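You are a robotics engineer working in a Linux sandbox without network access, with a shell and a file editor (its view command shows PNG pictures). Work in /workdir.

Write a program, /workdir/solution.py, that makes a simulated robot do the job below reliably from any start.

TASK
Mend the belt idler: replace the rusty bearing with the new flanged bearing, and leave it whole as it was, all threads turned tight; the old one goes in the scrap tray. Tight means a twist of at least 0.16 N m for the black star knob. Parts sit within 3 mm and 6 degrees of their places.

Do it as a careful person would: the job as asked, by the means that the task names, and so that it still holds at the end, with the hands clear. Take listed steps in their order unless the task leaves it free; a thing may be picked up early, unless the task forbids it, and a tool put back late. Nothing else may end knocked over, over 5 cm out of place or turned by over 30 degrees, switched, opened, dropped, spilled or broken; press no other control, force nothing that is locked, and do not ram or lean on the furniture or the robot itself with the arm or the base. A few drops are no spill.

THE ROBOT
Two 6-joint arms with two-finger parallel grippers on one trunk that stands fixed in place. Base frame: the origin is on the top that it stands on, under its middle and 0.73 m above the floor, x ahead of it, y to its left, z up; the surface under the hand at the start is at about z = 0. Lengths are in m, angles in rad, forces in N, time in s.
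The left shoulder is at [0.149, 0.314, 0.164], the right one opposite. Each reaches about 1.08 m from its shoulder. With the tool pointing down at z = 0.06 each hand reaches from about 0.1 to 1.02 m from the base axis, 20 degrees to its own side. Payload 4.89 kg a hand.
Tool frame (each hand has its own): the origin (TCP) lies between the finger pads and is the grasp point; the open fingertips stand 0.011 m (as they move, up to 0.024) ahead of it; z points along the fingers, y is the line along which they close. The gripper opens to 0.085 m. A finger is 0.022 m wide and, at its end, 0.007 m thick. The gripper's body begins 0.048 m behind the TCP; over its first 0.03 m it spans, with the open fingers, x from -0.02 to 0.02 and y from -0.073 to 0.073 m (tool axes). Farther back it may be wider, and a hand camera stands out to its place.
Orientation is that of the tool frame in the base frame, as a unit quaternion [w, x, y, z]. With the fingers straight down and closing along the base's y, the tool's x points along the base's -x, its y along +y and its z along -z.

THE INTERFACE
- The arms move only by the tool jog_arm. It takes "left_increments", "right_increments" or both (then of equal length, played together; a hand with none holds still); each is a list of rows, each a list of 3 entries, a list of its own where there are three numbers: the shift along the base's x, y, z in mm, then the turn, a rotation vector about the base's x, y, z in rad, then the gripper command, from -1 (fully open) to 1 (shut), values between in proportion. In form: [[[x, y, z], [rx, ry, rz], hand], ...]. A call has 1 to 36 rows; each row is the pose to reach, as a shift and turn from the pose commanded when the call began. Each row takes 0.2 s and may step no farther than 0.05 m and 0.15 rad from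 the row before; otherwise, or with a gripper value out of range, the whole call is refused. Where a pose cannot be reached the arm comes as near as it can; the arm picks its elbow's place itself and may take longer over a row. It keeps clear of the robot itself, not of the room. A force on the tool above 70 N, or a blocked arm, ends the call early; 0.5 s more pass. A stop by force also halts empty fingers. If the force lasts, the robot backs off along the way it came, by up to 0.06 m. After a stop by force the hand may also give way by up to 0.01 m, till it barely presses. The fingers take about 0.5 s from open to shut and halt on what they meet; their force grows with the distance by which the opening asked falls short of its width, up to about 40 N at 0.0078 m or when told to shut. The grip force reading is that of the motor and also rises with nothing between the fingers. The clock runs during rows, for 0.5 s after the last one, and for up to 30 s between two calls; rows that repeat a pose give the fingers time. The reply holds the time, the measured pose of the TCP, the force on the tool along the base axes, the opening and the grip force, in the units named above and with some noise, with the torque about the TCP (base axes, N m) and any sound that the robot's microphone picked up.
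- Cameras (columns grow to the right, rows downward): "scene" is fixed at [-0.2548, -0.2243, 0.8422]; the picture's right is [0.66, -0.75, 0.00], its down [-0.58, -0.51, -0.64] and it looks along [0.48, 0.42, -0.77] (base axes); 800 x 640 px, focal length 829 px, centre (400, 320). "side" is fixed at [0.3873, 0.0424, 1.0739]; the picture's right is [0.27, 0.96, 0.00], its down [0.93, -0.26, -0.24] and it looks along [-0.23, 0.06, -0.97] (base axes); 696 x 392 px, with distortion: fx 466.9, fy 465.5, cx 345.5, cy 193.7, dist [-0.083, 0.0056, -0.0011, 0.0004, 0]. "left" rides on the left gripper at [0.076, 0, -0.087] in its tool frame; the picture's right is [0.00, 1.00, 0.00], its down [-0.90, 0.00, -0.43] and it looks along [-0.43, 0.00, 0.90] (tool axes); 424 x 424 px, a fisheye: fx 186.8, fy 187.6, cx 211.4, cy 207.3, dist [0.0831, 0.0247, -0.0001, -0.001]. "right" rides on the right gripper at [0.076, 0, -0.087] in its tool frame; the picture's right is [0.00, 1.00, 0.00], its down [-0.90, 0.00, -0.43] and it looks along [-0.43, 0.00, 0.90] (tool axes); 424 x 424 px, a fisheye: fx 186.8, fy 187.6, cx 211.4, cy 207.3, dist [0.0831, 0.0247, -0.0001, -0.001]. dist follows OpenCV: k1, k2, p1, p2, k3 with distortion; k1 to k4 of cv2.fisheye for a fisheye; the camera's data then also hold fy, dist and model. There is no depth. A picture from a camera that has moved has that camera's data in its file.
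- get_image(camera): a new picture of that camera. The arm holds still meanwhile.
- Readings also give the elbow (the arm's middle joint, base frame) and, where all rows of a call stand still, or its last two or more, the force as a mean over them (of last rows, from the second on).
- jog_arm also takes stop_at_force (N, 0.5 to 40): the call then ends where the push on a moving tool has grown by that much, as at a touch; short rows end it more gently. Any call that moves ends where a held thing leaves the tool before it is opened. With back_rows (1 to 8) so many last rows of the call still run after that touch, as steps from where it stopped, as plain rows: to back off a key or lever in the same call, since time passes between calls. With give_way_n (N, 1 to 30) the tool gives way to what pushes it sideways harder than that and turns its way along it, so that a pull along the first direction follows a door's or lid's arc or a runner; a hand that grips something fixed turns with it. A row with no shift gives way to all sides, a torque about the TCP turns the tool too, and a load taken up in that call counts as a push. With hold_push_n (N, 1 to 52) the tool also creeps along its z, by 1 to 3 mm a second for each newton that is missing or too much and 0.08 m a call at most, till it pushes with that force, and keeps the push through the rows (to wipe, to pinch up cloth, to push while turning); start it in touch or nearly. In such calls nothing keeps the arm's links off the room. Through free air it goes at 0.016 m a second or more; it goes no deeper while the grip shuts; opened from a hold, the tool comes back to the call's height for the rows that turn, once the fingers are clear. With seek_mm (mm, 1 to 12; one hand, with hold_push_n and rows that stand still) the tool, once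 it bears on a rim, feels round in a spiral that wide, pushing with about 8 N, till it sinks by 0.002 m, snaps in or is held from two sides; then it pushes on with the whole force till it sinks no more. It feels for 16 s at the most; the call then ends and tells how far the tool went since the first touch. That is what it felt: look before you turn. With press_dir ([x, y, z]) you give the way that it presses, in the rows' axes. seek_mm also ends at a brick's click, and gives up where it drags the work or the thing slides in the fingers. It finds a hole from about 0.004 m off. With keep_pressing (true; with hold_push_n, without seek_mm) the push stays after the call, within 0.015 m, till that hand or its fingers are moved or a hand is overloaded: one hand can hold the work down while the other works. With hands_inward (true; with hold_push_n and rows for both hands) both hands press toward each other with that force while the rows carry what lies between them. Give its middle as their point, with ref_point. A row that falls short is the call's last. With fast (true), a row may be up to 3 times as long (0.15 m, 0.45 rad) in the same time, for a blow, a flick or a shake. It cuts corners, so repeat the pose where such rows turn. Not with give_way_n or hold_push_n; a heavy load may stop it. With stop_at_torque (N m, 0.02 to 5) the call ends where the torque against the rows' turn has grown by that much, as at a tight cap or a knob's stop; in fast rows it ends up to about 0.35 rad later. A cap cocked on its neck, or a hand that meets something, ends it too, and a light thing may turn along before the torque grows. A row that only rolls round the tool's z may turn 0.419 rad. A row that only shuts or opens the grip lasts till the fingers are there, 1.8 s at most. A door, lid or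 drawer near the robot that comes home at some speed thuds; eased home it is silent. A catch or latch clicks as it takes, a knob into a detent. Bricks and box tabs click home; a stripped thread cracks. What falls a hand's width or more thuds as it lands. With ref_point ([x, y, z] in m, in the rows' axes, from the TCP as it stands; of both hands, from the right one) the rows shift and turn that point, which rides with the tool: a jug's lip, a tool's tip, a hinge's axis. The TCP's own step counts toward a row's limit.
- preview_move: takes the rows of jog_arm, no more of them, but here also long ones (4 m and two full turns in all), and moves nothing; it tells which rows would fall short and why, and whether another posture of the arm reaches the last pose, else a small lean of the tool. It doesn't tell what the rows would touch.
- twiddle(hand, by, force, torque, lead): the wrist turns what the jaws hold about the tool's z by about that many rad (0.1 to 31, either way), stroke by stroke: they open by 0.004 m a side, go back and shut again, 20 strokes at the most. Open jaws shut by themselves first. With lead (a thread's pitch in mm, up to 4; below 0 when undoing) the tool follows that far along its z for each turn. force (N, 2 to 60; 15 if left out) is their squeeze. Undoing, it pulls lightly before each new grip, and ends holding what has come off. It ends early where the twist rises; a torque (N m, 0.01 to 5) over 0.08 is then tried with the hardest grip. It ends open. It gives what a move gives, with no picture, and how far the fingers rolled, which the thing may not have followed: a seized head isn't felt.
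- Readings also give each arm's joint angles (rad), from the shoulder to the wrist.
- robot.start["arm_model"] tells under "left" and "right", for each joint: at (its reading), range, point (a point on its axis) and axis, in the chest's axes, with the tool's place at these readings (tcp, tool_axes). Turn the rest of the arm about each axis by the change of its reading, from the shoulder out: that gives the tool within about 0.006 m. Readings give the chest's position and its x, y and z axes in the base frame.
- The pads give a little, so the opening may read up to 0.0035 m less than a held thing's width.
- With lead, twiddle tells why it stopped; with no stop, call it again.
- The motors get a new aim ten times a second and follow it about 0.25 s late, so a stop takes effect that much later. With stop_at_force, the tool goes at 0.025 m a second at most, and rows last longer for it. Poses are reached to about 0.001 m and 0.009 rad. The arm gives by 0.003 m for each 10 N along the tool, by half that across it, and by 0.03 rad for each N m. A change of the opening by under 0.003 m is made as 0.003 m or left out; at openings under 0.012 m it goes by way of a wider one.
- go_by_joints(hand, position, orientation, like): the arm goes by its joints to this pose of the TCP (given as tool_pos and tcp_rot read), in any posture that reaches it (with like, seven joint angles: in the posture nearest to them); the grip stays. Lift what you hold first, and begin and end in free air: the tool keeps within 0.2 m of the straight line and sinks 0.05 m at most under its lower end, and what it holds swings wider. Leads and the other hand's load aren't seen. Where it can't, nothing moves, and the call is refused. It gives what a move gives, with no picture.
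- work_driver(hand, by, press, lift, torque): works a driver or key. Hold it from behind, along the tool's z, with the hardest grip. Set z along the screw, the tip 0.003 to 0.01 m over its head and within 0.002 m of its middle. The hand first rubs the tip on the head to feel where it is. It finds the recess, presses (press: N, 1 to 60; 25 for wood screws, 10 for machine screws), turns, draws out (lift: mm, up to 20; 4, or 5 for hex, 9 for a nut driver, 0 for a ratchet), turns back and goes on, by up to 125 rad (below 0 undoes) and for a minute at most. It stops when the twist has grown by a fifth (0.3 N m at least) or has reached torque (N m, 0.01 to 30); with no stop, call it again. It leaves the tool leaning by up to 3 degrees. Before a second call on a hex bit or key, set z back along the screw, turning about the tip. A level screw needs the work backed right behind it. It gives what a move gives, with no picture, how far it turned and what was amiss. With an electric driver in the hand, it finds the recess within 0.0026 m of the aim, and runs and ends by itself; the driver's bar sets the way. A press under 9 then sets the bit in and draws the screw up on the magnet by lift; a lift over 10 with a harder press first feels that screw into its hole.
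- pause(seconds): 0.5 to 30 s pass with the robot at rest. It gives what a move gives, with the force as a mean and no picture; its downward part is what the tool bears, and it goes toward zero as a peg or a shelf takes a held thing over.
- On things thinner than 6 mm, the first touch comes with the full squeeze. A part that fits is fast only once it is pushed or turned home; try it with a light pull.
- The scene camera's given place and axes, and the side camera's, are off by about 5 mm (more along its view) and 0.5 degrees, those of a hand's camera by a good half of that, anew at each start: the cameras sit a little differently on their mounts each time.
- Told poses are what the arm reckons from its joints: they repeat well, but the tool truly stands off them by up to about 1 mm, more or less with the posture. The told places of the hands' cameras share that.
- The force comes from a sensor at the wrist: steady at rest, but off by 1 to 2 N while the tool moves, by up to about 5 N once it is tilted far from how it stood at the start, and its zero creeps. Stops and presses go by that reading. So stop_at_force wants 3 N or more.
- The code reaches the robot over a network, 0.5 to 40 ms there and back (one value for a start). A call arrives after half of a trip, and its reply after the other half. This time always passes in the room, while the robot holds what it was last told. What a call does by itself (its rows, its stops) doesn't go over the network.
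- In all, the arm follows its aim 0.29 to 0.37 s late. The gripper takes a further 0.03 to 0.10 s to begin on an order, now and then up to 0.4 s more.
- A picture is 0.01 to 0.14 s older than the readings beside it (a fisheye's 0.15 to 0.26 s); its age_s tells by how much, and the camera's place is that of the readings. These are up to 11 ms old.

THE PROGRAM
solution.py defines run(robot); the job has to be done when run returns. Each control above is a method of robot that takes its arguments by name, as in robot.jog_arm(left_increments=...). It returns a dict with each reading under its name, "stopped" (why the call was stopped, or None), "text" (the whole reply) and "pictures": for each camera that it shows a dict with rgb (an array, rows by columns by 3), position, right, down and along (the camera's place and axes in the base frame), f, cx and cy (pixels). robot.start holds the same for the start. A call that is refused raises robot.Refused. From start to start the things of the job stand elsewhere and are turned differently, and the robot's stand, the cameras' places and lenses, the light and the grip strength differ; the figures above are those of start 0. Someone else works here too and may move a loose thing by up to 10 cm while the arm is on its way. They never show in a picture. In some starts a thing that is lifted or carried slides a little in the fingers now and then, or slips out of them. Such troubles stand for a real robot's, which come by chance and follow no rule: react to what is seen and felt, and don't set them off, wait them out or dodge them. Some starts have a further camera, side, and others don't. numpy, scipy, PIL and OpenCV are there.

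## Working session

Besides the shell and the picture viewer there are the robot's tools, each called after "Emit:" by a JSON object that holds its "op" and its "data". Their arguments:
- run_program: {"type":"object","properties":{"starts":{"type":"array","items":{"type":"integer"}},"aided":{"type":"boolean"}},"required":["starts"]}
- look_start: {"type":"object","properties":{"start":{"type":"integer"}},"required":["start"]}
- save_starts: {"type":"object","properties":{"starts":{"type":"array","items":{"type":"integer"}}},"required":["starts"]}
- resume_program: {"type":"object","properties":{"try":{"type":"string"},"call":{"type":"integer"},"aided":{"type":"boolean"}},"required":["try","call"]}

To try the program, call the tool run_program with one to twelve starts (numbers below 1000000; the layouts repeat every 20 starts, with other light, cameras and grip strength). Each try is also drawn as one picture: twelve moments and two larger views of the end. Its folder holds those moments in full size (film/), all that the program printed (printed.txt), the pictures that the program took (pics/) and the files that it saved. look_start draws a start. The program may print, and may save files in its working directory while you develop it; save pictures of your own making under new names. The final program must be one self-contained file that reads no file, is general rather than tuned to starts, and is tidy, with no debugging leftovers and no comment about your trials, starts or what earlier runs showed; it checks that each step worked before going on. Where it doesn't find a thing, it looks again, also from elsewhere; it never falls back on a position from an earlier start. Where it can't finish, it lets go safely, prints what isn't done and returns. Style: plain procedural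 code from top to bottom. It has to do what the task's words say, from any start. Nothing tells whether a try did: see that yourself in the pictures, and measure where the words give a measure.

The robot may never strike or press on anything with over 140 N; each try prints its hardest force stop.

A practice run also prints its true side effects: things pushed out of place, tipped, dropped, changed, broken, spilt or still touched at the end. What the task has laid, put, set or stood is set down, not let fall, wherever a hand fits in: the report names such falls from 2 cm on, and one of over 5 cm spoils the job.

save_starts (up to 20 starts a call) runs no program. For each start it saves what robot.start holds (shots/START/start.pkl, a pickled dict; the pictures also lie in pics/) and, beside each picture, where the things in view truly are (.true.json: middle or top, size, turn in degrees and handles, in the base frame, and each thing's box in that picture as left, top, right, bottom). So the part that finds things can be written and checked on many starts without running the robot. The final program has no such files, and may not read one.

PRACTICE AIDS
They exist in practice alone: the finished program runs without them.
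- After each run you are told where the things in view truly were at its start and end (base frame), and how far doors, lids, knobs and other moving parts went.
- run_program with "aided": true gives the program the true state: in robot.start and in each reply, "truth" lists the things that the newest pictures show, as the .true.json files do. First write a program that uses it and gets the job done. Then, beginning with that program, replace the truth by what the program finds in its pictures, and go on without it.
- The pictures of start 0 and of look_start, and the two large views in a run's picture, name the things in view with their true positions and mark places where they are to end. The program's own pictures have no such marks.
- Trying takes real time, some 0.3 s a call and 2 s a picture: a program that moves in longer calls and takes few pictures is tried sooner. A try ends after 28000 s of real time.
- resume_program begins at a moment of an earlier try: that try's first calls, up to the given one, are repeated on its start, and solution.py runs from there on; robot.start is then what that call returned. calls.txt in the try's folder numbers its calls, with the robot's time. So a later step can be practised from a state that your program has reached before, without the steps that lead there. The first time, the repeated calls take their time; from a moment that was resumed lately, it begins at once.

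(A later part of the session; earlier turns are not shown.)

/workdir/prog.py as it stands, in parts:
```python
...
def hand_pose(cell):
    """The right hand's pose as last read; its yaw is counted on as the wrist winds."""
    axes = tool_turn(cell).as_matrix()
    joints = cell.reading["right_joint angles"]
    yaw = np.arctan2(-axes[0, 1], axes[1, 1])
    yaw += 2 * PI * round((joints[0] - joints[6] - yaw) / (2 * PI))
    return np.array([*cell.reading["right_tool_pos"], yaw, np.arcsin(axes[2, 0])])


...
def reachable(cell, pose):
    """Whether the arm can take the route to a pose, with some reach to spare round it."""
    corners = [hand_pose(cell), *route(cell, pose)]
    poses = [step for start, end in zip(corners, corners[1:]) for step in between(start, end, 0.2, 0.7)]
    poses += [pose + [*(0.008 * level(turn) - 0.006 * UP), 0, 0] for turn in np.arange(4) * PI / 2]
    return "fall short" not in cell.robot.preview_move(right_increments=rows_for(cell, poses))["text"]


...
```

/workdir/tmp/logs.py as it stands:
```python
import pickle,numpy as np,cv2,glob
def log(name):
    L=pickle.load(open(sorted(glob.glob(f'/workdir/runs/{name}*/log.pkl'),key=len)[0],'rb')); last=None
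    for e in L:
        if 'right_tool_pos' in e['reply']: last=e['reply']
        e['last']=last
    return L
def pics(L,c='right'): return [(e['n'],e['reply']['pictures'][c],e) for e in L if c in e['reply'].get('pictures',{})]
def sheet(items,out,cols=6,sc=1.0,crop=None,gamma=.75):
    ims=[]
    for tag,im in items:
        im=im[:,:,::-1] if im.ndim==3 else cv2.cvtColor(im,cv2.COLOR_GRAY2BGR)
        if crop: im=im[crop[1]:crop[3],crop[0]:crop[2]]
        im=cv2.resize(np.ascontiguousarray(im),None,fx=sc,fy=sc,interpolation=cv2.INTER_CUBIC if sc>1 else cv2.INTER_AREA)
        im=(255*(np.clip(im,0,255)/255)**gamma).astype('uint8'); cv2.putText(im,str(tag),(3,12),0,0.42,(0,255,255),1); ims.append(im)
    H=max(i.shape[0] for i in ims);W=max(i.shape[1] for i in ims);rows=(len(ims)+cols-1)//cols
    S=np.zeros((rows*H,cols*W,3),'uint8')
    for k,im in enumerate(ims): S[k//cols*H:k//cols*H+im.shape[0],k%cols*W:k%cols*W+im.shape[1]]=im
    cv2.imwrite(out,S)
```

```bash
cd /workdir && f(){ awk -v n="$2" '/^FORCED/{c++} c>=n' runs/019_start$1/dev.txt | grep -v "^setback\|^held up\|^stopped in\|held up on" | cut -c1-${4:-190} | head -${3:-20}; echo ------; }; f 120 1 26; f 139 2 12; f 124 4 30
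```

```text
FORCED drop of ('star knob', 'put_aside') [0.36 0.12 0.11] # 51
heard: thud
Setback: the star knob has slipped out of the fingers; trying again.
  stand [0.36 0.12 0.  ] 1 [0.253 0.207 0.037 u4.06 t55 s0.18] [0.249 0.205 0.029 u3.96 t55 s0.18] [0.246 0.190 0.024 u0.60 t0 s0.16] [0.240 0.212 0.034 u3.76 t90 s0.15]
  stand [0.28 0.2  0.  ] 2 [0.207 0.128 0.032 u0.08 t55 s0.16] [0.208 0.106 0.044 u0.96 t55 s0.14] [0.191 0.116 0.015 u0.32 t55 s0.10] [0.246 0.196 0.031 u0.03 t0 s0.10]
  stand [0.48 0.2  0.  ] 2 [0.466 0.206 0.015 u3.00 t90 s0.23] [0.463 0.191 0.015 u3.01 t90 s0.22] [0.454 0.145 0.015 u3.04 t90 s0.18] [0.474 0.253 0.015 u3.02 t90 s0.14]
  inspect 4 [0.463 0.196 0.015 u3.03 t90 s0.11] [0.470 0.205 0.014 u6.09 t55 s0.07] [0.460 0.190 0.017 u0.78 t180 s0.06] [0.460 0.195 0.012 u0.87 t0 s0.06]
  stand [0.28 0.   0.  ] 1 [0.194 0.116 0.025 u0.46 t55 s0.25] [0.206 0.101 0.034 u0.64 t55 s0.16] [0.228 -0.072 0.018 u-0.13 t55 s0.15] [0.164 -0.091 0.018 u2.18 t55 s0.14]
  inspect 4 [0.204 0.121 0.040 u6.13 t55 s0.08] [0.210 0.108 0.042 u0.27 t0 s0.08] [0.204 0.103 0.038 u0.20 t180 s0.06] [0.206 0.126 0.041 u3.09 t90 s0.05]
  stand [0.48 0.   0.  ] 2 [0.420 -0.069 0.018 u2.85 t90 s0.17] [0.416 -0.086 0.015 u2.89 t90 s0.15] [0.431 -0.001 0.015 u2.80 t90 s0.13] [0.434 0.016 0.024 u2.96 t90 s0.12]
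  stand [0.28 0.4  0.  ] 1 [0.362 0.338 0.012 u-0.14 t180 s0.51] [0.362 0.338 0.012 u0.91 t180 s0.50] [0.361 0.340 0.011 u-0.07 t0 s0.36] [0.361 0.340 0.011 u-0.07 t0 s0.36]
  inspect 4 [0.362 0.337 0.012 u-0.12 t180 s0.49] [0.362 0.336 0.011 u0.13 t0 s0.26] [0.358 0.337 0.015 u3.02 t90 s0.12] [0.371 0.342 0.014 u3.63 t55 s0.12]
  choose [0.368, 0.332, 0.029, 2.498, -0.5] 0.019
  regrip [0.362 0.337 0.012 u-0.12 t180 s0.49] swing 1.57 width 0.03
grip star knob #170 t454 [368.2, 332.4, 29.6, 2.5, -0.5] F [-0.5, -0.7, 0.2] gap 0.0296 
lifted #171 t458 [368.0, 331.8, 199.9, 2.5, -0.5] F [-0.6, -0.5, -0.8] gap 0.0296 
  choose [0.437, -0.265, 0.023, -0.262, 1.071] 0.029
set star knob 1.4 #189 t476 [436.7, -264.6, 24.2, -0.26, 1.07] F [-1.5, -2.2, 0.8] gap 0.0296 stopped in row 12 the force on the tool change
  stands [2.  3.6 0. ] 0.16
  inspect 3 [0.421 -0.252 0.015 u2.85 t90 s0.24] [0.418 -0.253 0.014 u3.46 t55 s0.11] [0.411 -0.250 0.011 u0.89 t0 s0.10] [0.418 -0.244 0.012 u0.27 t180 s0.09]
  stand [ 0.42 -0.26  0.02] 1 [0.415 -0.250 0.014 u4.27 t55 s0.26] [0.422 -0.255 0.015 u2.82 t90 s0.25] [0.420 -0.262 0.011 u1.00 t0 s0.24] [0.421 -0.252 0.014 u4.58 t55 s0.24]
  inspect 4 [0.421 -0.252 0.015 u2.88 t90 s0.22] [0.428 -0.255 0.012 u0.34 t180 s0.13] [0.417 -0.252 0.014 u4.85 t55 s0.09] [0.420 -0.253 0.011 u0.02 t0 s0.09]
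  stand [ 0.48 -0.2   0.  ] 2 [0.429 -0.253 0.012 u0.34 t180 s0.19] [0.416 -0.250 0.014 u0.54 t55 s0.18] [0.426 -0.241 0.011 u0.27 t0 s0.16] [0.423 -0.250 0.015 u2.92 t90 s0.15]
  stand [ 0.28 -0.2   0.  ] 2 [0.204 -0.139 0.015 u5.94 t90 s0.11] [0.197 -0.150 0.025 u0.03 t0 s0.10] [0.193 -0.152 0.015 u0.07 t0 s0.10] [0.401 -0.106 0.016 u2.52 t90 s0.10]
  stand [ 0.48 -0.4   0.  ] 1 [0.593 -0.488 0.014 u0.77 t55 s0.15] [0.363 -0.495 0.014 u2.23 t55 s0.10] [0.599 -0.492 0.011 u0.10 t0 s0.09] [0.362 -0.476 0.011 u0.38 t0 s0.08]
  stand [ 0.28 -0.4   0.  ] 1 [0.398 -0.478 0.011 u0.87 t0 s0.13] [0.163 -0.487 0.014 u2.45 t55 s0.11] [0.398 -0.494 0.011 u0.53 t0 s0.10] [0.395 -0.494 0.014 u0.76 t55 s0.10]
------
FORCED drop of ('drum', 'put_aside') [ 0.312 -0.164  0.2  ] # 182
heard: thud
Setback: the drum has slipped out of the fingers; trying again.
  stand [ 0.31 -0.16  0.  ] 1 [0.299 -0.127 0.038 u0.24 t90 s0.36] [0.296 -0.119 0.028 u0.24 t90 s0.31] [0.397 -0.069 0.029 u1.54 t90 s0.30] [0.306 -0.166 0.038 u0.19 t90 s0.29]
  inspect 4 [0.300 -0.119 0.038 u0.08 t90 s0.08] [0.300 -0.111 0.026 u0.41 t0 s0.05]
  inspect 4 [0.409 -0.081 0.030 u1.64 t90 s0.18] [0.418 -0.083 0.028 u-0.43 t0 s0.07]
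  stand [ 0.28 -0.2   0.  ] 1 [0.297 -0.127 0.028 u0.08 t90 s0.33] [0.297 -0.127 0.028 u0.08 t90 s0.33] [0.307 -0.188 0.031 u0.10 t90 s0.33] [0.309 -0.203 0.037 u0.15 t90 s0.26]
  inspect 4 [0.299 -0.109 0.036 u0.04 t90 s0.08] [0.298 -0.113 0.027 u0.22 t0 s0.05]
  inspect 4 [0.318 -0.200 0.028 u1.70 t90 s0.07] [0.315 -0.204 0.031 u0.35 t0 s0.05]
  stand [0.28 0.   0.  ] 2 [0.158 0.068 0.045 u-0.12 t90 s0.21] [0.159 0.118 0.044 u0.03 t90 s0.21] [0.296 -0.118 0.028 u0.05 t90 s0.20] [0.159 0.116 0.048 u0.52 t0 s0.20]
  inspect 4 [0.150 0.076 0.050 u2.41 t90 s0.09] [0.149 0.082 0.045 u0.20 t0 s0.05]
  inspect 4 [0.147 0.130 0.058 u-0.03 t90 s0.17] [0.144 0.125 0.042 u0.23 t0 s0.10]
------
FORCED drop of ('upper bearing', 'slide_on') [ 0.471 -0.184  0.2  ] # 536
heard: thud
Setback: the upper bearing has slipped out of the fingers; trying again.
  stand [ 0.47 -0.18  0.  ] 2 [0.595 -0.236 0.019 u0.08 t55 s0.26] [0.596 -0.127 0.019 u-0.07 t55 s0.25] [0.596 -0.219 0.019 u-0.02 t55 s0.25] [0.595 -0.171 0.019 u0.08 t55 s0.25]
  inspect 4 [0.615 -0.249 0.021 u0.07 t90 s0.12] [0.589 -0.249 0.019 u0.00 t55 s0.10] [0.596 -0.247 0.010 u-0.24 t180 s0.06] [0.593 -0.248 0.010 u0.73 t0 s0.02]
  inspect 2 [0.615 -0.118 0.021 u2.98 t90 s0.19] [0.599 -0.106 0.010 u0.97 t180 s0.07] [0.616 -0.143 0.019 u3.36 t55 s0.06] [0.603 -0.137 0.010 u0.45 t0 s0.02]
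  stand [ 0.48 -0.2   0.  ] 1 [0.597 -0.142 0.019 u-0.08 t55 s0.27] [0.596 -0.187 0.019 u0.02 t55 s0.26] [0.597 -0.201 0.019 u0.00 t55 s0.26] [0.596 -0.282 0.019 u-0.02 t55 s0.25]
  inspect 3 [0.616 -0.139 0.021 u0.00 t90 s0.16] [0.599 -0.143 0.010 u-0.17 t180 s0.07] [0.610 -0.133 0.019 u3.14 t55 s0.05] [0.599 -0.148 0.010 u0.42 t0 s0.03]
  inspect 4 [0.614 -0.181 0.021 u-0.08 t90 s0.12] [0.592 -0.184 0.019 u0.11 t55 s0.10] [0.595 -0.188 0.010 u-0.40 t180 s0.06] [0.593 -0.186 0.010 u0.03 t0 s0.02]
  stand [0.48 0.   0.  ] 2 [0.544 0.112 0.029 u2.92 t90 s0.29] [0.546 0.069 0.030 u3.06 t90 s0.24] [0.550 0.040 0.021 u3.09 t90 s0.22] [0.423 -0.066 0.021 u5.92 t90 s0.20]
  inspect 0
  inspect 0
  stand [ 0.28 -0.2   0.  ] 2 [0.255 -0.128 0.027 u3.35 t90 s0.33] [0.250 -0.117 0.028 u3.35 t90 s0.31] [0.236 -0.095 0.024 u0.34 t90 s0.28] [0.236 -0.126 0.023 u0.22 t90 s0.26]
  inspect 4 [0.234 -0.133 0.033 u0.46 t55 s0.12] [0.250 -0.116 0.023 u3.33 t90 s0.12] [0.243 -0.152 0.017 u0.78 t180 s0.09] [0.245 -0.152 0.018 u0.68 t0 s0.04]
  inspect 4 [0.211 -0.082 0.033 u0.41 t55 s0.13] [0.224 -0.085 0.024 u0.13 t90 s0.12] [0.223 -0.124 0.010 u0.66 t180 s0.07] [0.215 -0.113 0.023 u0.30 t0 s0.04]
  stand [ 0.48 -0.4   0.  ] 1 [0.368 -0.502 0.021 u4.74 t90 s0.35] [0.430 -0.502 0.021 u4.74 t90 s0.33] [0.579 -0.503 0.021 u4.68 t90 s0.31] [0.525 -0.502 0.021 u4.66 t90 s0.31]
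  inspect 3 [0.349 -0.489 0.019 u4.73 t55 s0.07] [0.358 -0.512 0.021 u1.59 t90 s0.06] [0.366 -0.493 0.010 u0.25 t180 s0.05] [0.370 -0.493 0.010 u0.72 t0 s0.01]
  inspect 3 [0.428 -0.489 0.019 u4.73 t55 s0.07] [0.434 -0.494 0.010 u0.62 t180 s0.05] [0.415 -0.514 0.021 u1.45 t90 s0.04] [0.432 -0.492 0.010 u0.30 t0 s0.02]
  stand [0.28 0.   0.  ] 2 [0.356 0.020 0.021 u-0.48 t90 s0.24] [0.343 0.086 0.021 u-0.25 t90 s0.23] [0.343 0.086 0.021 u-0.25 t90 s0.23] [0.183 -0.090 0.020 u4.50 t55 s0.21]
  inspect 4 [0.347 0.021 0.029 u3.17 t90 s0.31] [0.335 0.030 0.023 u-0.03 t55 s0.11] [0.331 0.017 0.010 u0.83 t180 s0.06] [0.334 0.028 0.016 u0.30 t0 s0.01]
  choose [0.335, 0.02, 0.042, 0.03, -0.5] 0.009
  regrip [0.347 0.021 0.029 u3.17 t90 s0.31] swing 1.57 width 0.042
grip upper bearing #783 t1409 [334.6, 20.2, 42.3, 0.04, -0.5] F [-0.1, -0.8, 1.1] gap 0.0 
------
```

```bash
cd /workdir && ls runs/019_start124/film | tail -4; python - <<'E'
import cv2,glob,numpy as np
ims=[]
for s in (124,139,126,128,130,131,136,138):
    im=cv2.imread(f'runs/019_start{s}/film.png')[600:1000,70:570]
    im=(255*(im/255)**.75).astype('uint8'); cv2.putText(im,str(s),(5,20),0,.6,(0,255,255),2); ims.append(im)
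cv2.imwrite('tmp/s.png',np.vstack([np.hstack(ims[:4]),np.hstack(ims[4:])]))
E
```

```text
08_782s.png
09_967s.png
10_1196s.png
11_1409s.png
```

View /workdir/tmp/s.png

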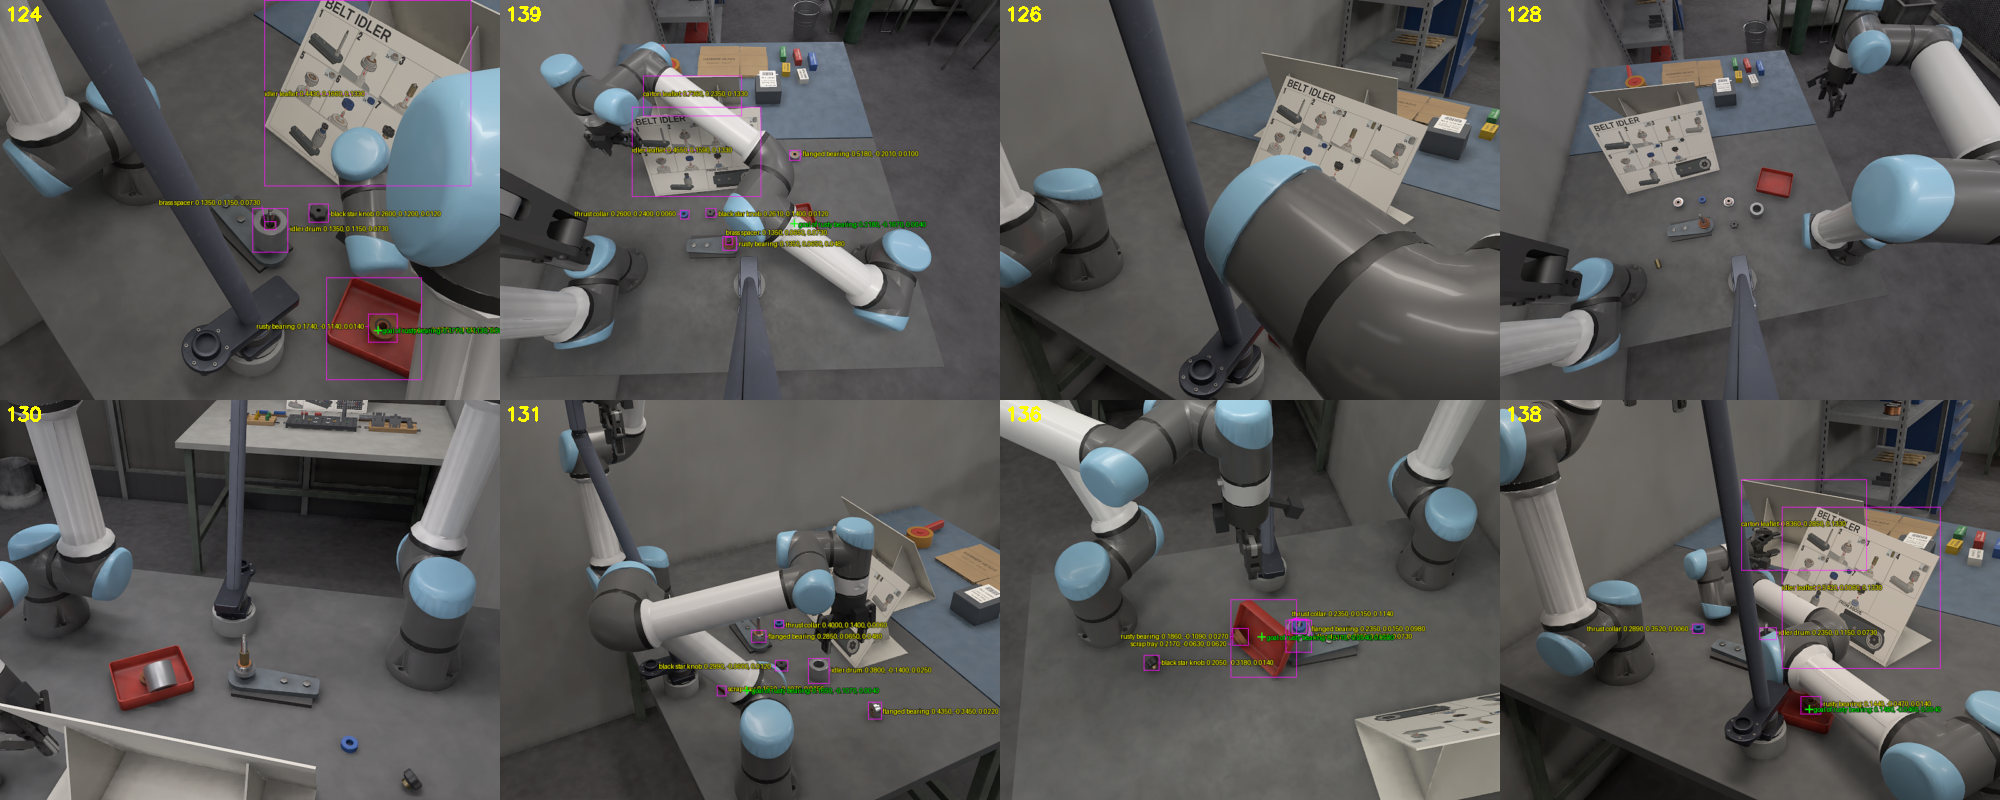

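```bash
cd /workdir && f(){ awk -v n="$2" '/^FORCED/{c++} c>=n' runs/019_start$1/dev.txt | grep -v "^setback\|^held up\|^stopped in\|held up on\|^heard\|slipped out" | cut -c1-${4:-130} | head -${3:-20}; echo ------; }; f 126 2 14; f 128 2 9; f 131 6 16; f 135 6 12;  f 138 5 24 150
```

```text
FORCED drop of ('spacer', 'put_aside') [ 0.293 -0.047  0.2  ] # 339
  stand [ 0.29 -0.05  0.  ] 1 [0.295 0.013 0.015 u0.00 t0 s0.74] [0.295 0.013 0.015 u0.21 t0 s0.74] [0.293 0.016 0.009 u1.74 t90 s
  inspect 4 [0.295 0.013 0.015 u0.77 t0 s0.56] [0.294 0.017 0.014 u1.64 t90 s0.27]
  choose [0.295, 0.008, 0.032, 1.571, -0.25] 0.01
  regrip [0.295 0.013 0.015 u0.77 t0 s0.56] swing 0.0 width 0.018
grip spacer #375 t756 [295.4, 8.3, 31.4, 1.58, -0.25] F [-0.1, -1.2, -0.6] gap 0.0184 
lifted #376 t759 [295.2, 8.3, 199.8, 1.57, -0.25] F [0.1, -0.8, -1.7] gap 0.0184 
  choose [0.42, 0.416, 0.032, 1.571, -0.25] 0.052
set spacer -0.2 #381 t772 [420.3, 415.7, 31.3, 1.57, -0.26] F [0.0, -0.8, -0.3] gap 0.0184 stopped in row 13 the force on the tool
  stands [-0.1 -0.8  0. ] 0.53
  inspect 0
  stand [0.42 0.42 0.02] 0
  stand [0.48 0.4  0.  ] 0
  stand [0.28 0.4  0.  ] 1 [0.273 0.288 0.013 u0.86 t90 s0.12] [0.286 0.280 0.009 u1.20 t90 s0.12] [0.257 0.332 0.010 u-0.15 t90 s
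------
FORCED drop of ('spacer', 'put_aside') [0.12 0.16 0.2 ] # 183
  stand [0.12 0.16 0.  ] 2 [0.111 0.284 0.015 u0.68 t0 s0.10] [0.233 0.278 0.013 u1.60 t90 s0.08] [0.226 0.195 0.022 u-0.09 t90 s0
  stand [0.08 0.2  0.  ] 1 [0.116 0.302 0.009 u0.32 t90 s0.39] [0.124 0.312 0.009 u1.65 t90 s0.21] [0.107 0.299 0.015 u-0.10 t0 s0
  inspect 0
  stand [0.28 0.2  0.  ] 1 [0.237 0.201 0.026 u0.50 t0 s0.15] [0.238 0.201 0.027 u-0.20 t0 s0.15] [0.244 0.240 0.021 u0.05 t90 s0.
  stand [0.08 0.   0.  ] 1 [-0.040 0.050 0.009 u1.99 t90 s0.11] [0.056 -0.024 0.009 u0.00 t90 s0.10] [0.086 -0.075 0.009 u-0.05 t9
  stand [0.28 0.   0.  ] 1 [0.352 -0.008 0.014 u2.56 t90 s0.14] [0.356 -0.003 0.009 u-0.30 t90 s0.13] [0.356 -0.003 0.009 u-0.30 t
  stand [0.08 0.4  0.  ] 0
  stand [0.28 0.4  0.  ] 1 [0.400 0.310 0.015 u0.70 t0 s0.06] [0.392 0.297 0.009 u1.49 t90 s0.05] [0.166 0.290 0.009 u1.55 t90 s0.
------
FORCED drop of ('spacer', 'slide_on') [0.282 0.212 0.199] # 1051
  stand [0.28 0.21 0.  ] 2 [0.163 0.271 0.009 u0.08 t90 s0.39] [0.292 0.193 0.022 u0.09 t90 s0.11] [0.277 0.192 0.021 u-0.12 t90 s
  inspect 4 [0.162 0.271 0.009 u0.09 t90 s0.37] [0.162 0.273 0.015 u-0.09 t0 s0.06]
  choose [0.17, 0.272, 0.03, 3.234, -0.5] 0.033
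  regrip [0.162 0.271 0.009 u0.09 t90 s0.37] swing 1.57 width 0.018
grip spacer #1097 t1596 [170.4, 271.7, 29.4, 3.24, -0.5] F [-0.8, 0.8, 1.2] gap 0.0187 
lifted #1098 t1599 [170.7, 272.2, 200.2, 3.24, -0.5] F [-0.8, 0.0, 0.5] gap 0.0187 
  choose [0.499, 0.4, 0.023, 3.142, 1.071] -0.001
set spacer 0.6 #1149 t1613 [499.1, 400.1, 23.8, 3.14, 1.07] F [0.2, -4.0, -3.2] gap 0.0187 stopped in row 13 the force on the tool
  stands [-0.9  0.6  0. ] 0.8
  inspect 0
  stand [0.52 0.4  0.02] 0
  stand [0.48 0.4  0.  ] 0
  stand [0.48 0.2  0.  ] 2 [0.605 0.283 0.009 u2.18 t90 s0.07] [0.494 0.103 0.012 u0.06 t90 s0.07] [0.501 0.243 0.012 u2.95 t90 s0
  stand [0.28 0.4  0.  ] 1 [0.400 0.290 0.009 u1.62 t90 s0.09] [0.400 0.294 0.015 u0.20 t0 s0.07] [0.162 0.279 0.009 u1.55 t90 s0.
  stand [0.28 0.2  0.  ] 1 [0.284 0.199 0.026 u0.47 t0 s0.14] [0.284 0.161 0.033 u0.41 t0 s0.13] [0.387 0.156 0.022 u-0.19 t0 s0.1
------
FORCED drop of ('thrust collar', 'slide_on') [ 0.301 -0.08   0.185] # 843
lifted #843 t1435 [300.9, -80.1, 185.2, 2.62, 0.0] F [1.0, 1.0, 0.5] gap 0.0 stopped in row 1 the held thing left the tool
  stand [ 0.3  -0.08  0.  ] 2 [0.297 -0.093 0.006 u0.42 t0 s0.70] [0.298 -0.093 0.006 u1.05 t0 s0.70] [0.297 -0.093 0.014 u1.47 t9
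  inspect 4 [0.297 -0.093 0.006 u-0.30 t0 s0.68] [0.299 -0.096 0.014 u2.66 t90 s0.14]
  choose [0.298, -0.093, 0.026, 3.142, 0.0] 0.025
  see thrust collar [0.6 0.3 0. ] 0.0 0.64
grip thrust collar #888 t1502 [297.8, -93.1, 26.0, 3.14, -0.01] F [0.9, 1.6, 0.8] gap 0.0 
------
FORCED drop of ('upper bearing', 'slide_on') [0.339 0.1   0.186] # 443
lifted #443 t872 [339.3, 99.9, 185.9, 2.63, -0.0] F [-0.1, -1.2, -0.9] gap 0.0 stopped in row 1 the held thing left the tool
  stand [0.34 0.1  0.  ] 2 [0.326 0.164 0.010 u0.16 t0 s0.62] [0.326 0.164 0.010 u0.21 t180 s0.61] [0.327 0.170 0.019 u4.57 t55 s0.34] [0.327 0.172 0.
  inspect 4 [0.326 0.164 0.010 u0.60 t180 s0.66] [0.326 0.164 0.010 u0.55 t0 s0.57] [0.323 0.157 0.019 u1.18 t55 s0.22] [0.325 0.162 0.021 u5.30 t90 s
  choose [0.332, 0.167, 0.028, 3.665, -0.5] 0.025
  regrip [0.326 0.164 0.010 u0.60 t180 s0.66] swing 1.57 width 0.042
grip upper bearing #483 t933 [332.3, 167.2, 28.4, 3.67, -0.5] F [0.3, -0.8, 0.0] gap 0.0424 
lifted #484 t937 [332.6, 167.3, 199.6, 3.67, -0.5] F [0.4, -0.6, -1.6] gap 0.0424 
  choose [0.563, 0.385, 0.028, 2.88, 1.071] 0.022
set upper bearing 0.6 #495 t949 [562.7, 384.9, 28.7, 2.88, 1.07] F [-0.3, 0.5, 0.4] gap 0.0424 stopped in row 13 the force on the tool change
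  stands [-4.7 -2.6  0. ] 0.06
  inspect 0
  stand [0.58 0.38 0.02] 0
  stand [0.48 0.4  0.  ] 0
Not finished: row 1 steps farther than a row can; nothing moved. Still to do: fit the upper bearing; fit the thrust collar; screw the star knob tight.
------
```

```bash
cd /workdir && python - <<'E'
import sys;sys.path.insert(0,'tmp')
from logs import *
L=log('019_start138')
for e in L[484:]:
    r=e['reply']
    if e['call']=='preview_move': print(e['n'],'preview',r['text'][:150].replace('\n',' ')); continue
    print(e['n'],e['call'],'>'.join(e['where'].split('>')[2:]),r.get('right_tool_pos'),r.get('right_joint angles'),r.get('right_elbow'),(r.get('stopped') or '')[:200])
E
f(){ awk -v n="$2" '/^FORCED/{c++} c>=n' runs/019_start$1/dev.txt | grep -v "^setback\|^held up\|^stopped in\|held up on\|^heard\|slipped out" | cut -c1-${4:-130} | head -${3:-20}; echo ------; }; f 136 3 48
```

```text
484 jog_arm take>move [0.3326, 0.1673, 0.1996] [0.866, 0.644, 0.0, 1.044, 1.211, 1.407, -2.841] [0.2201, -0.221, 0.5038] 
485 preview right hand would fall short: row 4, 5, 6, 7, 8, 9, 10 (row 4: joint 3 at its end (1 is at the shoulder); short by 0.042 m and 0.244 rad; no clear post
486 preview right hand would fall short: row 4, 5, 6, 7, 8, 9, 10 (row 4: joint 3 at its end (1 is at the shoulder); short by 0.075 m and 0.471 rad; no clear post
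487 preview right hand would fall short: row 4, 5, 6, 7, 8, 9, 10, 11 (row 4: joint 3 at its end (1 is at the shoulder); short by 0.013 m and 0.087 rad; no clear 
488 preview right hand would fall short: row 4, 5, 6, 7, 8, 9, 10, 11 (row 4: joint 3 at its end (1 is at the shoulder); short by 0.032 m and 0.227 rad; no clear 
489 preview right hand would fall short: row 4, 5, 6, 7, 8, 9, 10, 11 (row 4: joint 3 at its end (1 is at the shoulder); short by 0.046 m and 0.349 rad; no clear 
490 preview right hand would fall short: row 5, 6, 7, 8, 9, 10, 11, 12 (row 5: joint 3 at its end (1 is at the shoulder); short by 0.069 m and 0.576 rad; no clear
491 preview every row is in reach
492 jog_arm put_aside>set_down>travel>move [0.5623, 0.3835, 0.1995] [1.089, 1.353, 0.0, 0.159, 1.885, 2.601, -2.002] [0.2461, -0.0489, 0.256] 
493 jog_arm put_aside>set_down>travel>move [0.5632, 0.3851, 0.1101] [1.091, 1.396, 0.0, 0.3, 2.08, 2.602, -2.004] [0.247, -0.0461, 0.2378] 
494 jog_arm put_aside>set_down>travel>feel_to>move [0.563, 0.3851, 0.0484] [1.089, 1.466, 0.0, 0.312, 2.164, 2.592, -2.016] [0.2501, -0.0421, 0.2079] 
495 jog_arm put_aside>set_down>feel_to>move [0.5627, 0.3849, 0.0287] [1.091, 1.506, 0.0, 0.278, 2.159, 2.601, -1.998] [0.2502, -0.0412, 0.191] stopped in row 13 (right hand): the force on the tool changed by as much as was asked; the commanded pose now lies on the row's line, as far along as the tool got
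496 jog_arm put_aside>set_down>let_go>set_jaws [0.5627, 0.3848, 0.0286] [1.089, 1.506, 0.0, 0.278, 2.159, 2.601, -1.998] [0.2502, -0.0412, 0.191] 
497 jog_arm put_aside>set_down>let_go>move [0.5626, 0.3847, 0.0681] [1.089, 1.443, 0.0, 0.307, 2.126, 2.599, -1.998] [0.2491, -0.0431, 0.2181] 
498 get_image put_aside>set_down>look None None None 
499 jog_arm put_aside>set_down>move [0.5623, 0.3847, 0.1105] [1.091, 1.396, 0.0, 0.298, 2.068, 2.606, -2.002] [0.2468, -0.045, 0.2381] 
500 jog_arm put_aside>set_down>set_jaws [0.5648, 0.3844, 0.1081] [1.089, 1.412, 0.0, 0.269, 2.047, 2.608, -1.993] [0.248, -0.045, 0.2309] 
501 preview right hand would fall short: row 2, 3, 4, 5, 6, 7, 8 (row 2: joint 3 at its end (1 is at the shoulder); short by 0.011 m and 0.279 rad; no clear postu
502 preview right hand would fall short: row 2, 3, 4, 5, 6, 7, 8 (row 2: joint 3 at its end (1 is at the shoulder); short by 0.011 m and 0.279 rad; no clear postu
503 preview right hand would fall short: row 2, 3, 4, 5, 6, 7, 8, 9 (row 2: joint 3 at its end (1 is at the shoulder); short by 0.01 m and 0.524 rad; no clear pos
504 preview right hand would fall short: row 2, 3, 4, 5, 6, 7, 8, 9, 10, 11 (row 2: joint 3 at its end (1 is at the shoulder); short by 0.002 m and 0.593 rad; no 
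505 preview right hand would fall short: row 2, 3, 4, 5, 6, 7, 8, 9, 10, 11 (row 2: joint 3 at its end (1 is at the shoulder); short by 0.002 m and 0.593 rad; no 
506 preview right hand would fall short: row 2, 3, 4, 5, 6, 7, 8, 9, 10, 11, 12, 13 (row 2: joint 3 at its end (1 is at the shoulder); short by 0.004 m and 0.646 
507 preview right hand would fall short: row 2, 3, 4, 5, 6, 7, 8, 9, 10, 11, 12, 13 (row 2: joint 3 at its end (1 is at the shoulder); short by 0.006 m and 0.663 
508 jog_arm put_aside>set_down>search>move [0.5953, 0.3183, 0.1043] [1.059, 1.703, 0.0, -0.007, 2.442, 3.004, -1.253] [0.26, -0.049, 0.1069] stopped in row 1 (right hand): the force on the tool passed its limit at 243 N (the readings are from after the stop); the commanded pose is now the measured one
509 jog_arm put_aside>set_down>search>set_jaws [0.5851, 0.3016, 0.1364] [1.061, 1.7, 0.0, -0.007, 2.777, 3.004, -1.23] [0.26, -0.0491, 0.1089] stopped in row 1 (right hand): the force on the tool passed its limit at 187 N (the readings are from after the stop) (upper arm on the robot's body); the commanded pose is now the measured one
510 preview right hand would fall short: row 1, 2, 3, 4, 5, 6, 7, 8 (row 1: joint 3 at its end (1 is at the shoulder); short by 0.012 m and 0.14 rad; no clear pos
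511 preview right hand would fall short: row 2, 3, 4, 5, 6, 7, 8 (row 2: joint 3 at its end (1 is at the shoulder); short by 0.058 m and 0.401 rad; no clear postu
512 preview right hand would fall short: row 2, 3, 4, 5, 6, 7, 8, 9, 10, 11, 12 (row 2: joint 3 at its end (1 is at the shoulder); short by 0.019 m and 0.716 rad;
513 preview right hand would fall short: row 2, 3, 4, 5, 6, 7, 8, 9, 10, 11, 12 (row 2: joint 3 at its end (1 is at the shoulder); short by 0.026 m and 0.716 rad;
514 preview right hand would fall short: row 2, 3, 4, 5, 6 (row 2: joint 3 at its end (1 is at the shoulder); short by 0.064 m and 0.401 rad; another posture of t
515 preview right hand would fall short: row 2, 3, 4, 5, 6, 7, 8 (row 2: joint 3 at its end (1 is at the shoulder); short by 0.082 m and 0.401 rad; no clear postu
516 preview right hand would fall short: row 2, 3, 4, 5, 6, 7, 8, 9, 10, 11, 12 (row 2: joint 3 at its end (1 is at the shoulder); short by 0.028 m and 0.716 rad;
517 preview right hand would fall short: row 2, 3, 4, 5, 6, 7, 8, 9, 10, 11, 12 (row 2: joint 3 at its end (1 is at the shoulder); short by 0.033 m and 0.716 rad;
518 preview right hand would fall short: row 1, 2 (row 1: joint 3 at its end (1 is at the shoulder); short by 0.012 m and 0.14 rad; another posture of the arm rea
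519 preview every row is in reach
FORCED drop of ('drum', 'put_aside') [ 0.334 -0.165  0.2  ] # 287
  stand [ 0.33 -0.16  0.  ] 1 [0.262 -0.063 0.028 u-0.02 t90 s0.49] [0.252 -0.063 0.028 u-0.03 t90 s0.43] [0.437 -0.117 0.028 u1.4
  inspect 4 [0.251 -0.063 0.028 u1.47 t90 s0.46] [0.258 -0.065 0.025 u0.40 t0 s0.18]
  choose [0.25, -0.069, 0.039, 1.471, -0.5] 0.034
  regrip [0.251 -0.063 0.028 u1.47 t90 s0.46] swing 1.57 width 0.056
grip drum #325 t684 [250.8, -69.5, 38.7, 1.47, -0.5] F [-0.4, 0.0, 0.0] gap 0.0576 
lifted #326 t686 [250.0, -69.8, 133.4, 1.47, -0.5] F [-1.0, 0.4, -0.7] gap 0.0 stopped in row 7 the held thing left the tool;
  stand [ 0.25 -0.07  0.  ] 1 [0.258 -0.066 0.028 u1.47 t90 s0.52] [0.248 -0.054 0.028 u0.02 t90 s0.41] [0.237 -0.005 0.054 u-0.02
  inspect 4 [0.259 -0.066 0.028 u1.47 t90 s0.48] [0.266 -0.067 0.025 u-0.20 t0 s0.17]
  choose [0.258, -0.072, 0.039, 1.471, -0.5] 0.036
  regrip [0.259 -0.066 0.028 u1.47 t90 s0.48] swing 1.57 width 0.056
grip drum #365 t738 [258.5, -71.1, 38.8, 1.47, -0.5] F [-0.5, 0.5, 0.0] gap 0.0576 
lifted #366 t742 [257.7, -72.0, 199.4, 1.47, -0.5] F [-0.3, 0.8, -2.4] gap 0.0576 
  choose [0.605, -0.311, 0.031, 1.047, 1.071] 0.037
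set drum -0.0 #372 t756 [605.3, -310.1, 30.9, 1.05, 1.08] F [1.7, 3.2, 2.2] gap 0.0576 stopped in row 12 the force on the tool cha
  stands [1.6 0.9 0. ] 0.59
  inspect 3 [0.601 -0.318 0.025 u0.43 t0 s0.66] [0.597 -0.317 0.028 u1.91 t90 s0.20]
  choose [0.235, 0.016, 0.09, -1.571, 0.0] 0.041
  see spacer [0.4 1.3 0. ] 0.0 0.32
grip spacer #407 t805 [235.2, 15.8, 90.2, -1.57, 0.0] F [-1.6, 0.5, 0.5] gap 0.0184 
drawn #408 t809 [234.9, 15.5, 169.9, -1.57, 0.0] F [-0.2, 0.7, -1.5] gap 0.0184 
lifted #409 t811 [235.0, 15.4, 199.8, -1.57, -0.0] F [0.2, 0.9, -1.2] gap 0.0184 
  choose [0.32, -0.16, 0.032, -1.571, 0.0] 0.039
set spacer 0.1 #414 t821 [320.4, -159.7, 32.1, -1.57, 0.0] F [0.1, 0.7, 0.9] gap 0.0184 stopped in row 13 the force on the tool ch
  stands [ 1.2 -0.1  0. ] 0.73
  choose [0.235, 0.012, 0.064, -1.571, 0.52] 0.02
  see rusty bearing [-0.2  1.3  0. ] 0.0 0.53
grip rusty bearing #425 t838 [234.9, 11.4, 63.1, -1.57, 0.52] F [-0.9, 0.5, 0.2] gap 0.0424 
drawn #426 t843 [234.7, 11.5, 163.3, -1.57, 0.52] F [-0.8, 1.0, -2.1] gap 0.0424 
lifted #427 t845 [234.7, 11.7, 200.4, -1.57, 0.52] F [0.2, 0.9, -2.3] gap 0.0424 
  choose [0.25, -0.343, 0.03, 0.262, 0.52] 0.01
tray [0.582 -0.174 0.000 u0.96 t0 s0.00]
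tray again [0.446 -0.302 0.000 u1.83 t0 s1.00]
Setback: the tray is not where it was; trying again.
  choose [0.45, -0.301, 0.03, 0.262, 0.52] 0.011
tray [0.438 -0.308 0.000 u1.83 t0 s0.52]
set rusty bearing -0.3 #446 t873 [449.7, -301.2, 29.2, 0.26, 0.52] F [0.2, 3.3, 0.9] gap 0.0424 stopped in row 13 the force on the
  stands [0.2 0.1 0. ] 0.62
tray after [0.438 -0.308 0.000 u1.83 t0 s0.66]
  choose [0.018, -0.121, 0.026, 0.262, 0.52] 0.048
  see new bearing [ 1.9 -0.8  0. ] 0.0 0.77
grip new bearing #460 t894 [20.7, -122.0, 25.6, 0.27, 0.52] F [0.5, 2.4, 0.1] gap 0.044 
lifted #461 t898 [20.4, -121.9, 200.0, 0.27, 0.52] F [0.4, 2.1, -2.0] gap 0.044 
  choose [0.239, 0.017, 0.064, 0.262, 0.52] 0.021
over axle #464 t902 [239.5, 16.8, 175.0, 0.26, 0.52] F [0.9, 2.1, -1.7] gap 0.044 
slid -0.6 #466 t907 [239.1, 16.2, 63.6, 0.26, 0.52] F [0.9, 2.6, 1.0] gap 0.044 stopped in row 24 the force on the tool change
  choose [0.235, 0.016, 0.175, 0.26, 0.0] 0.131
  seat new bearing felt -0.6 seen -1.0 0.5
------
```

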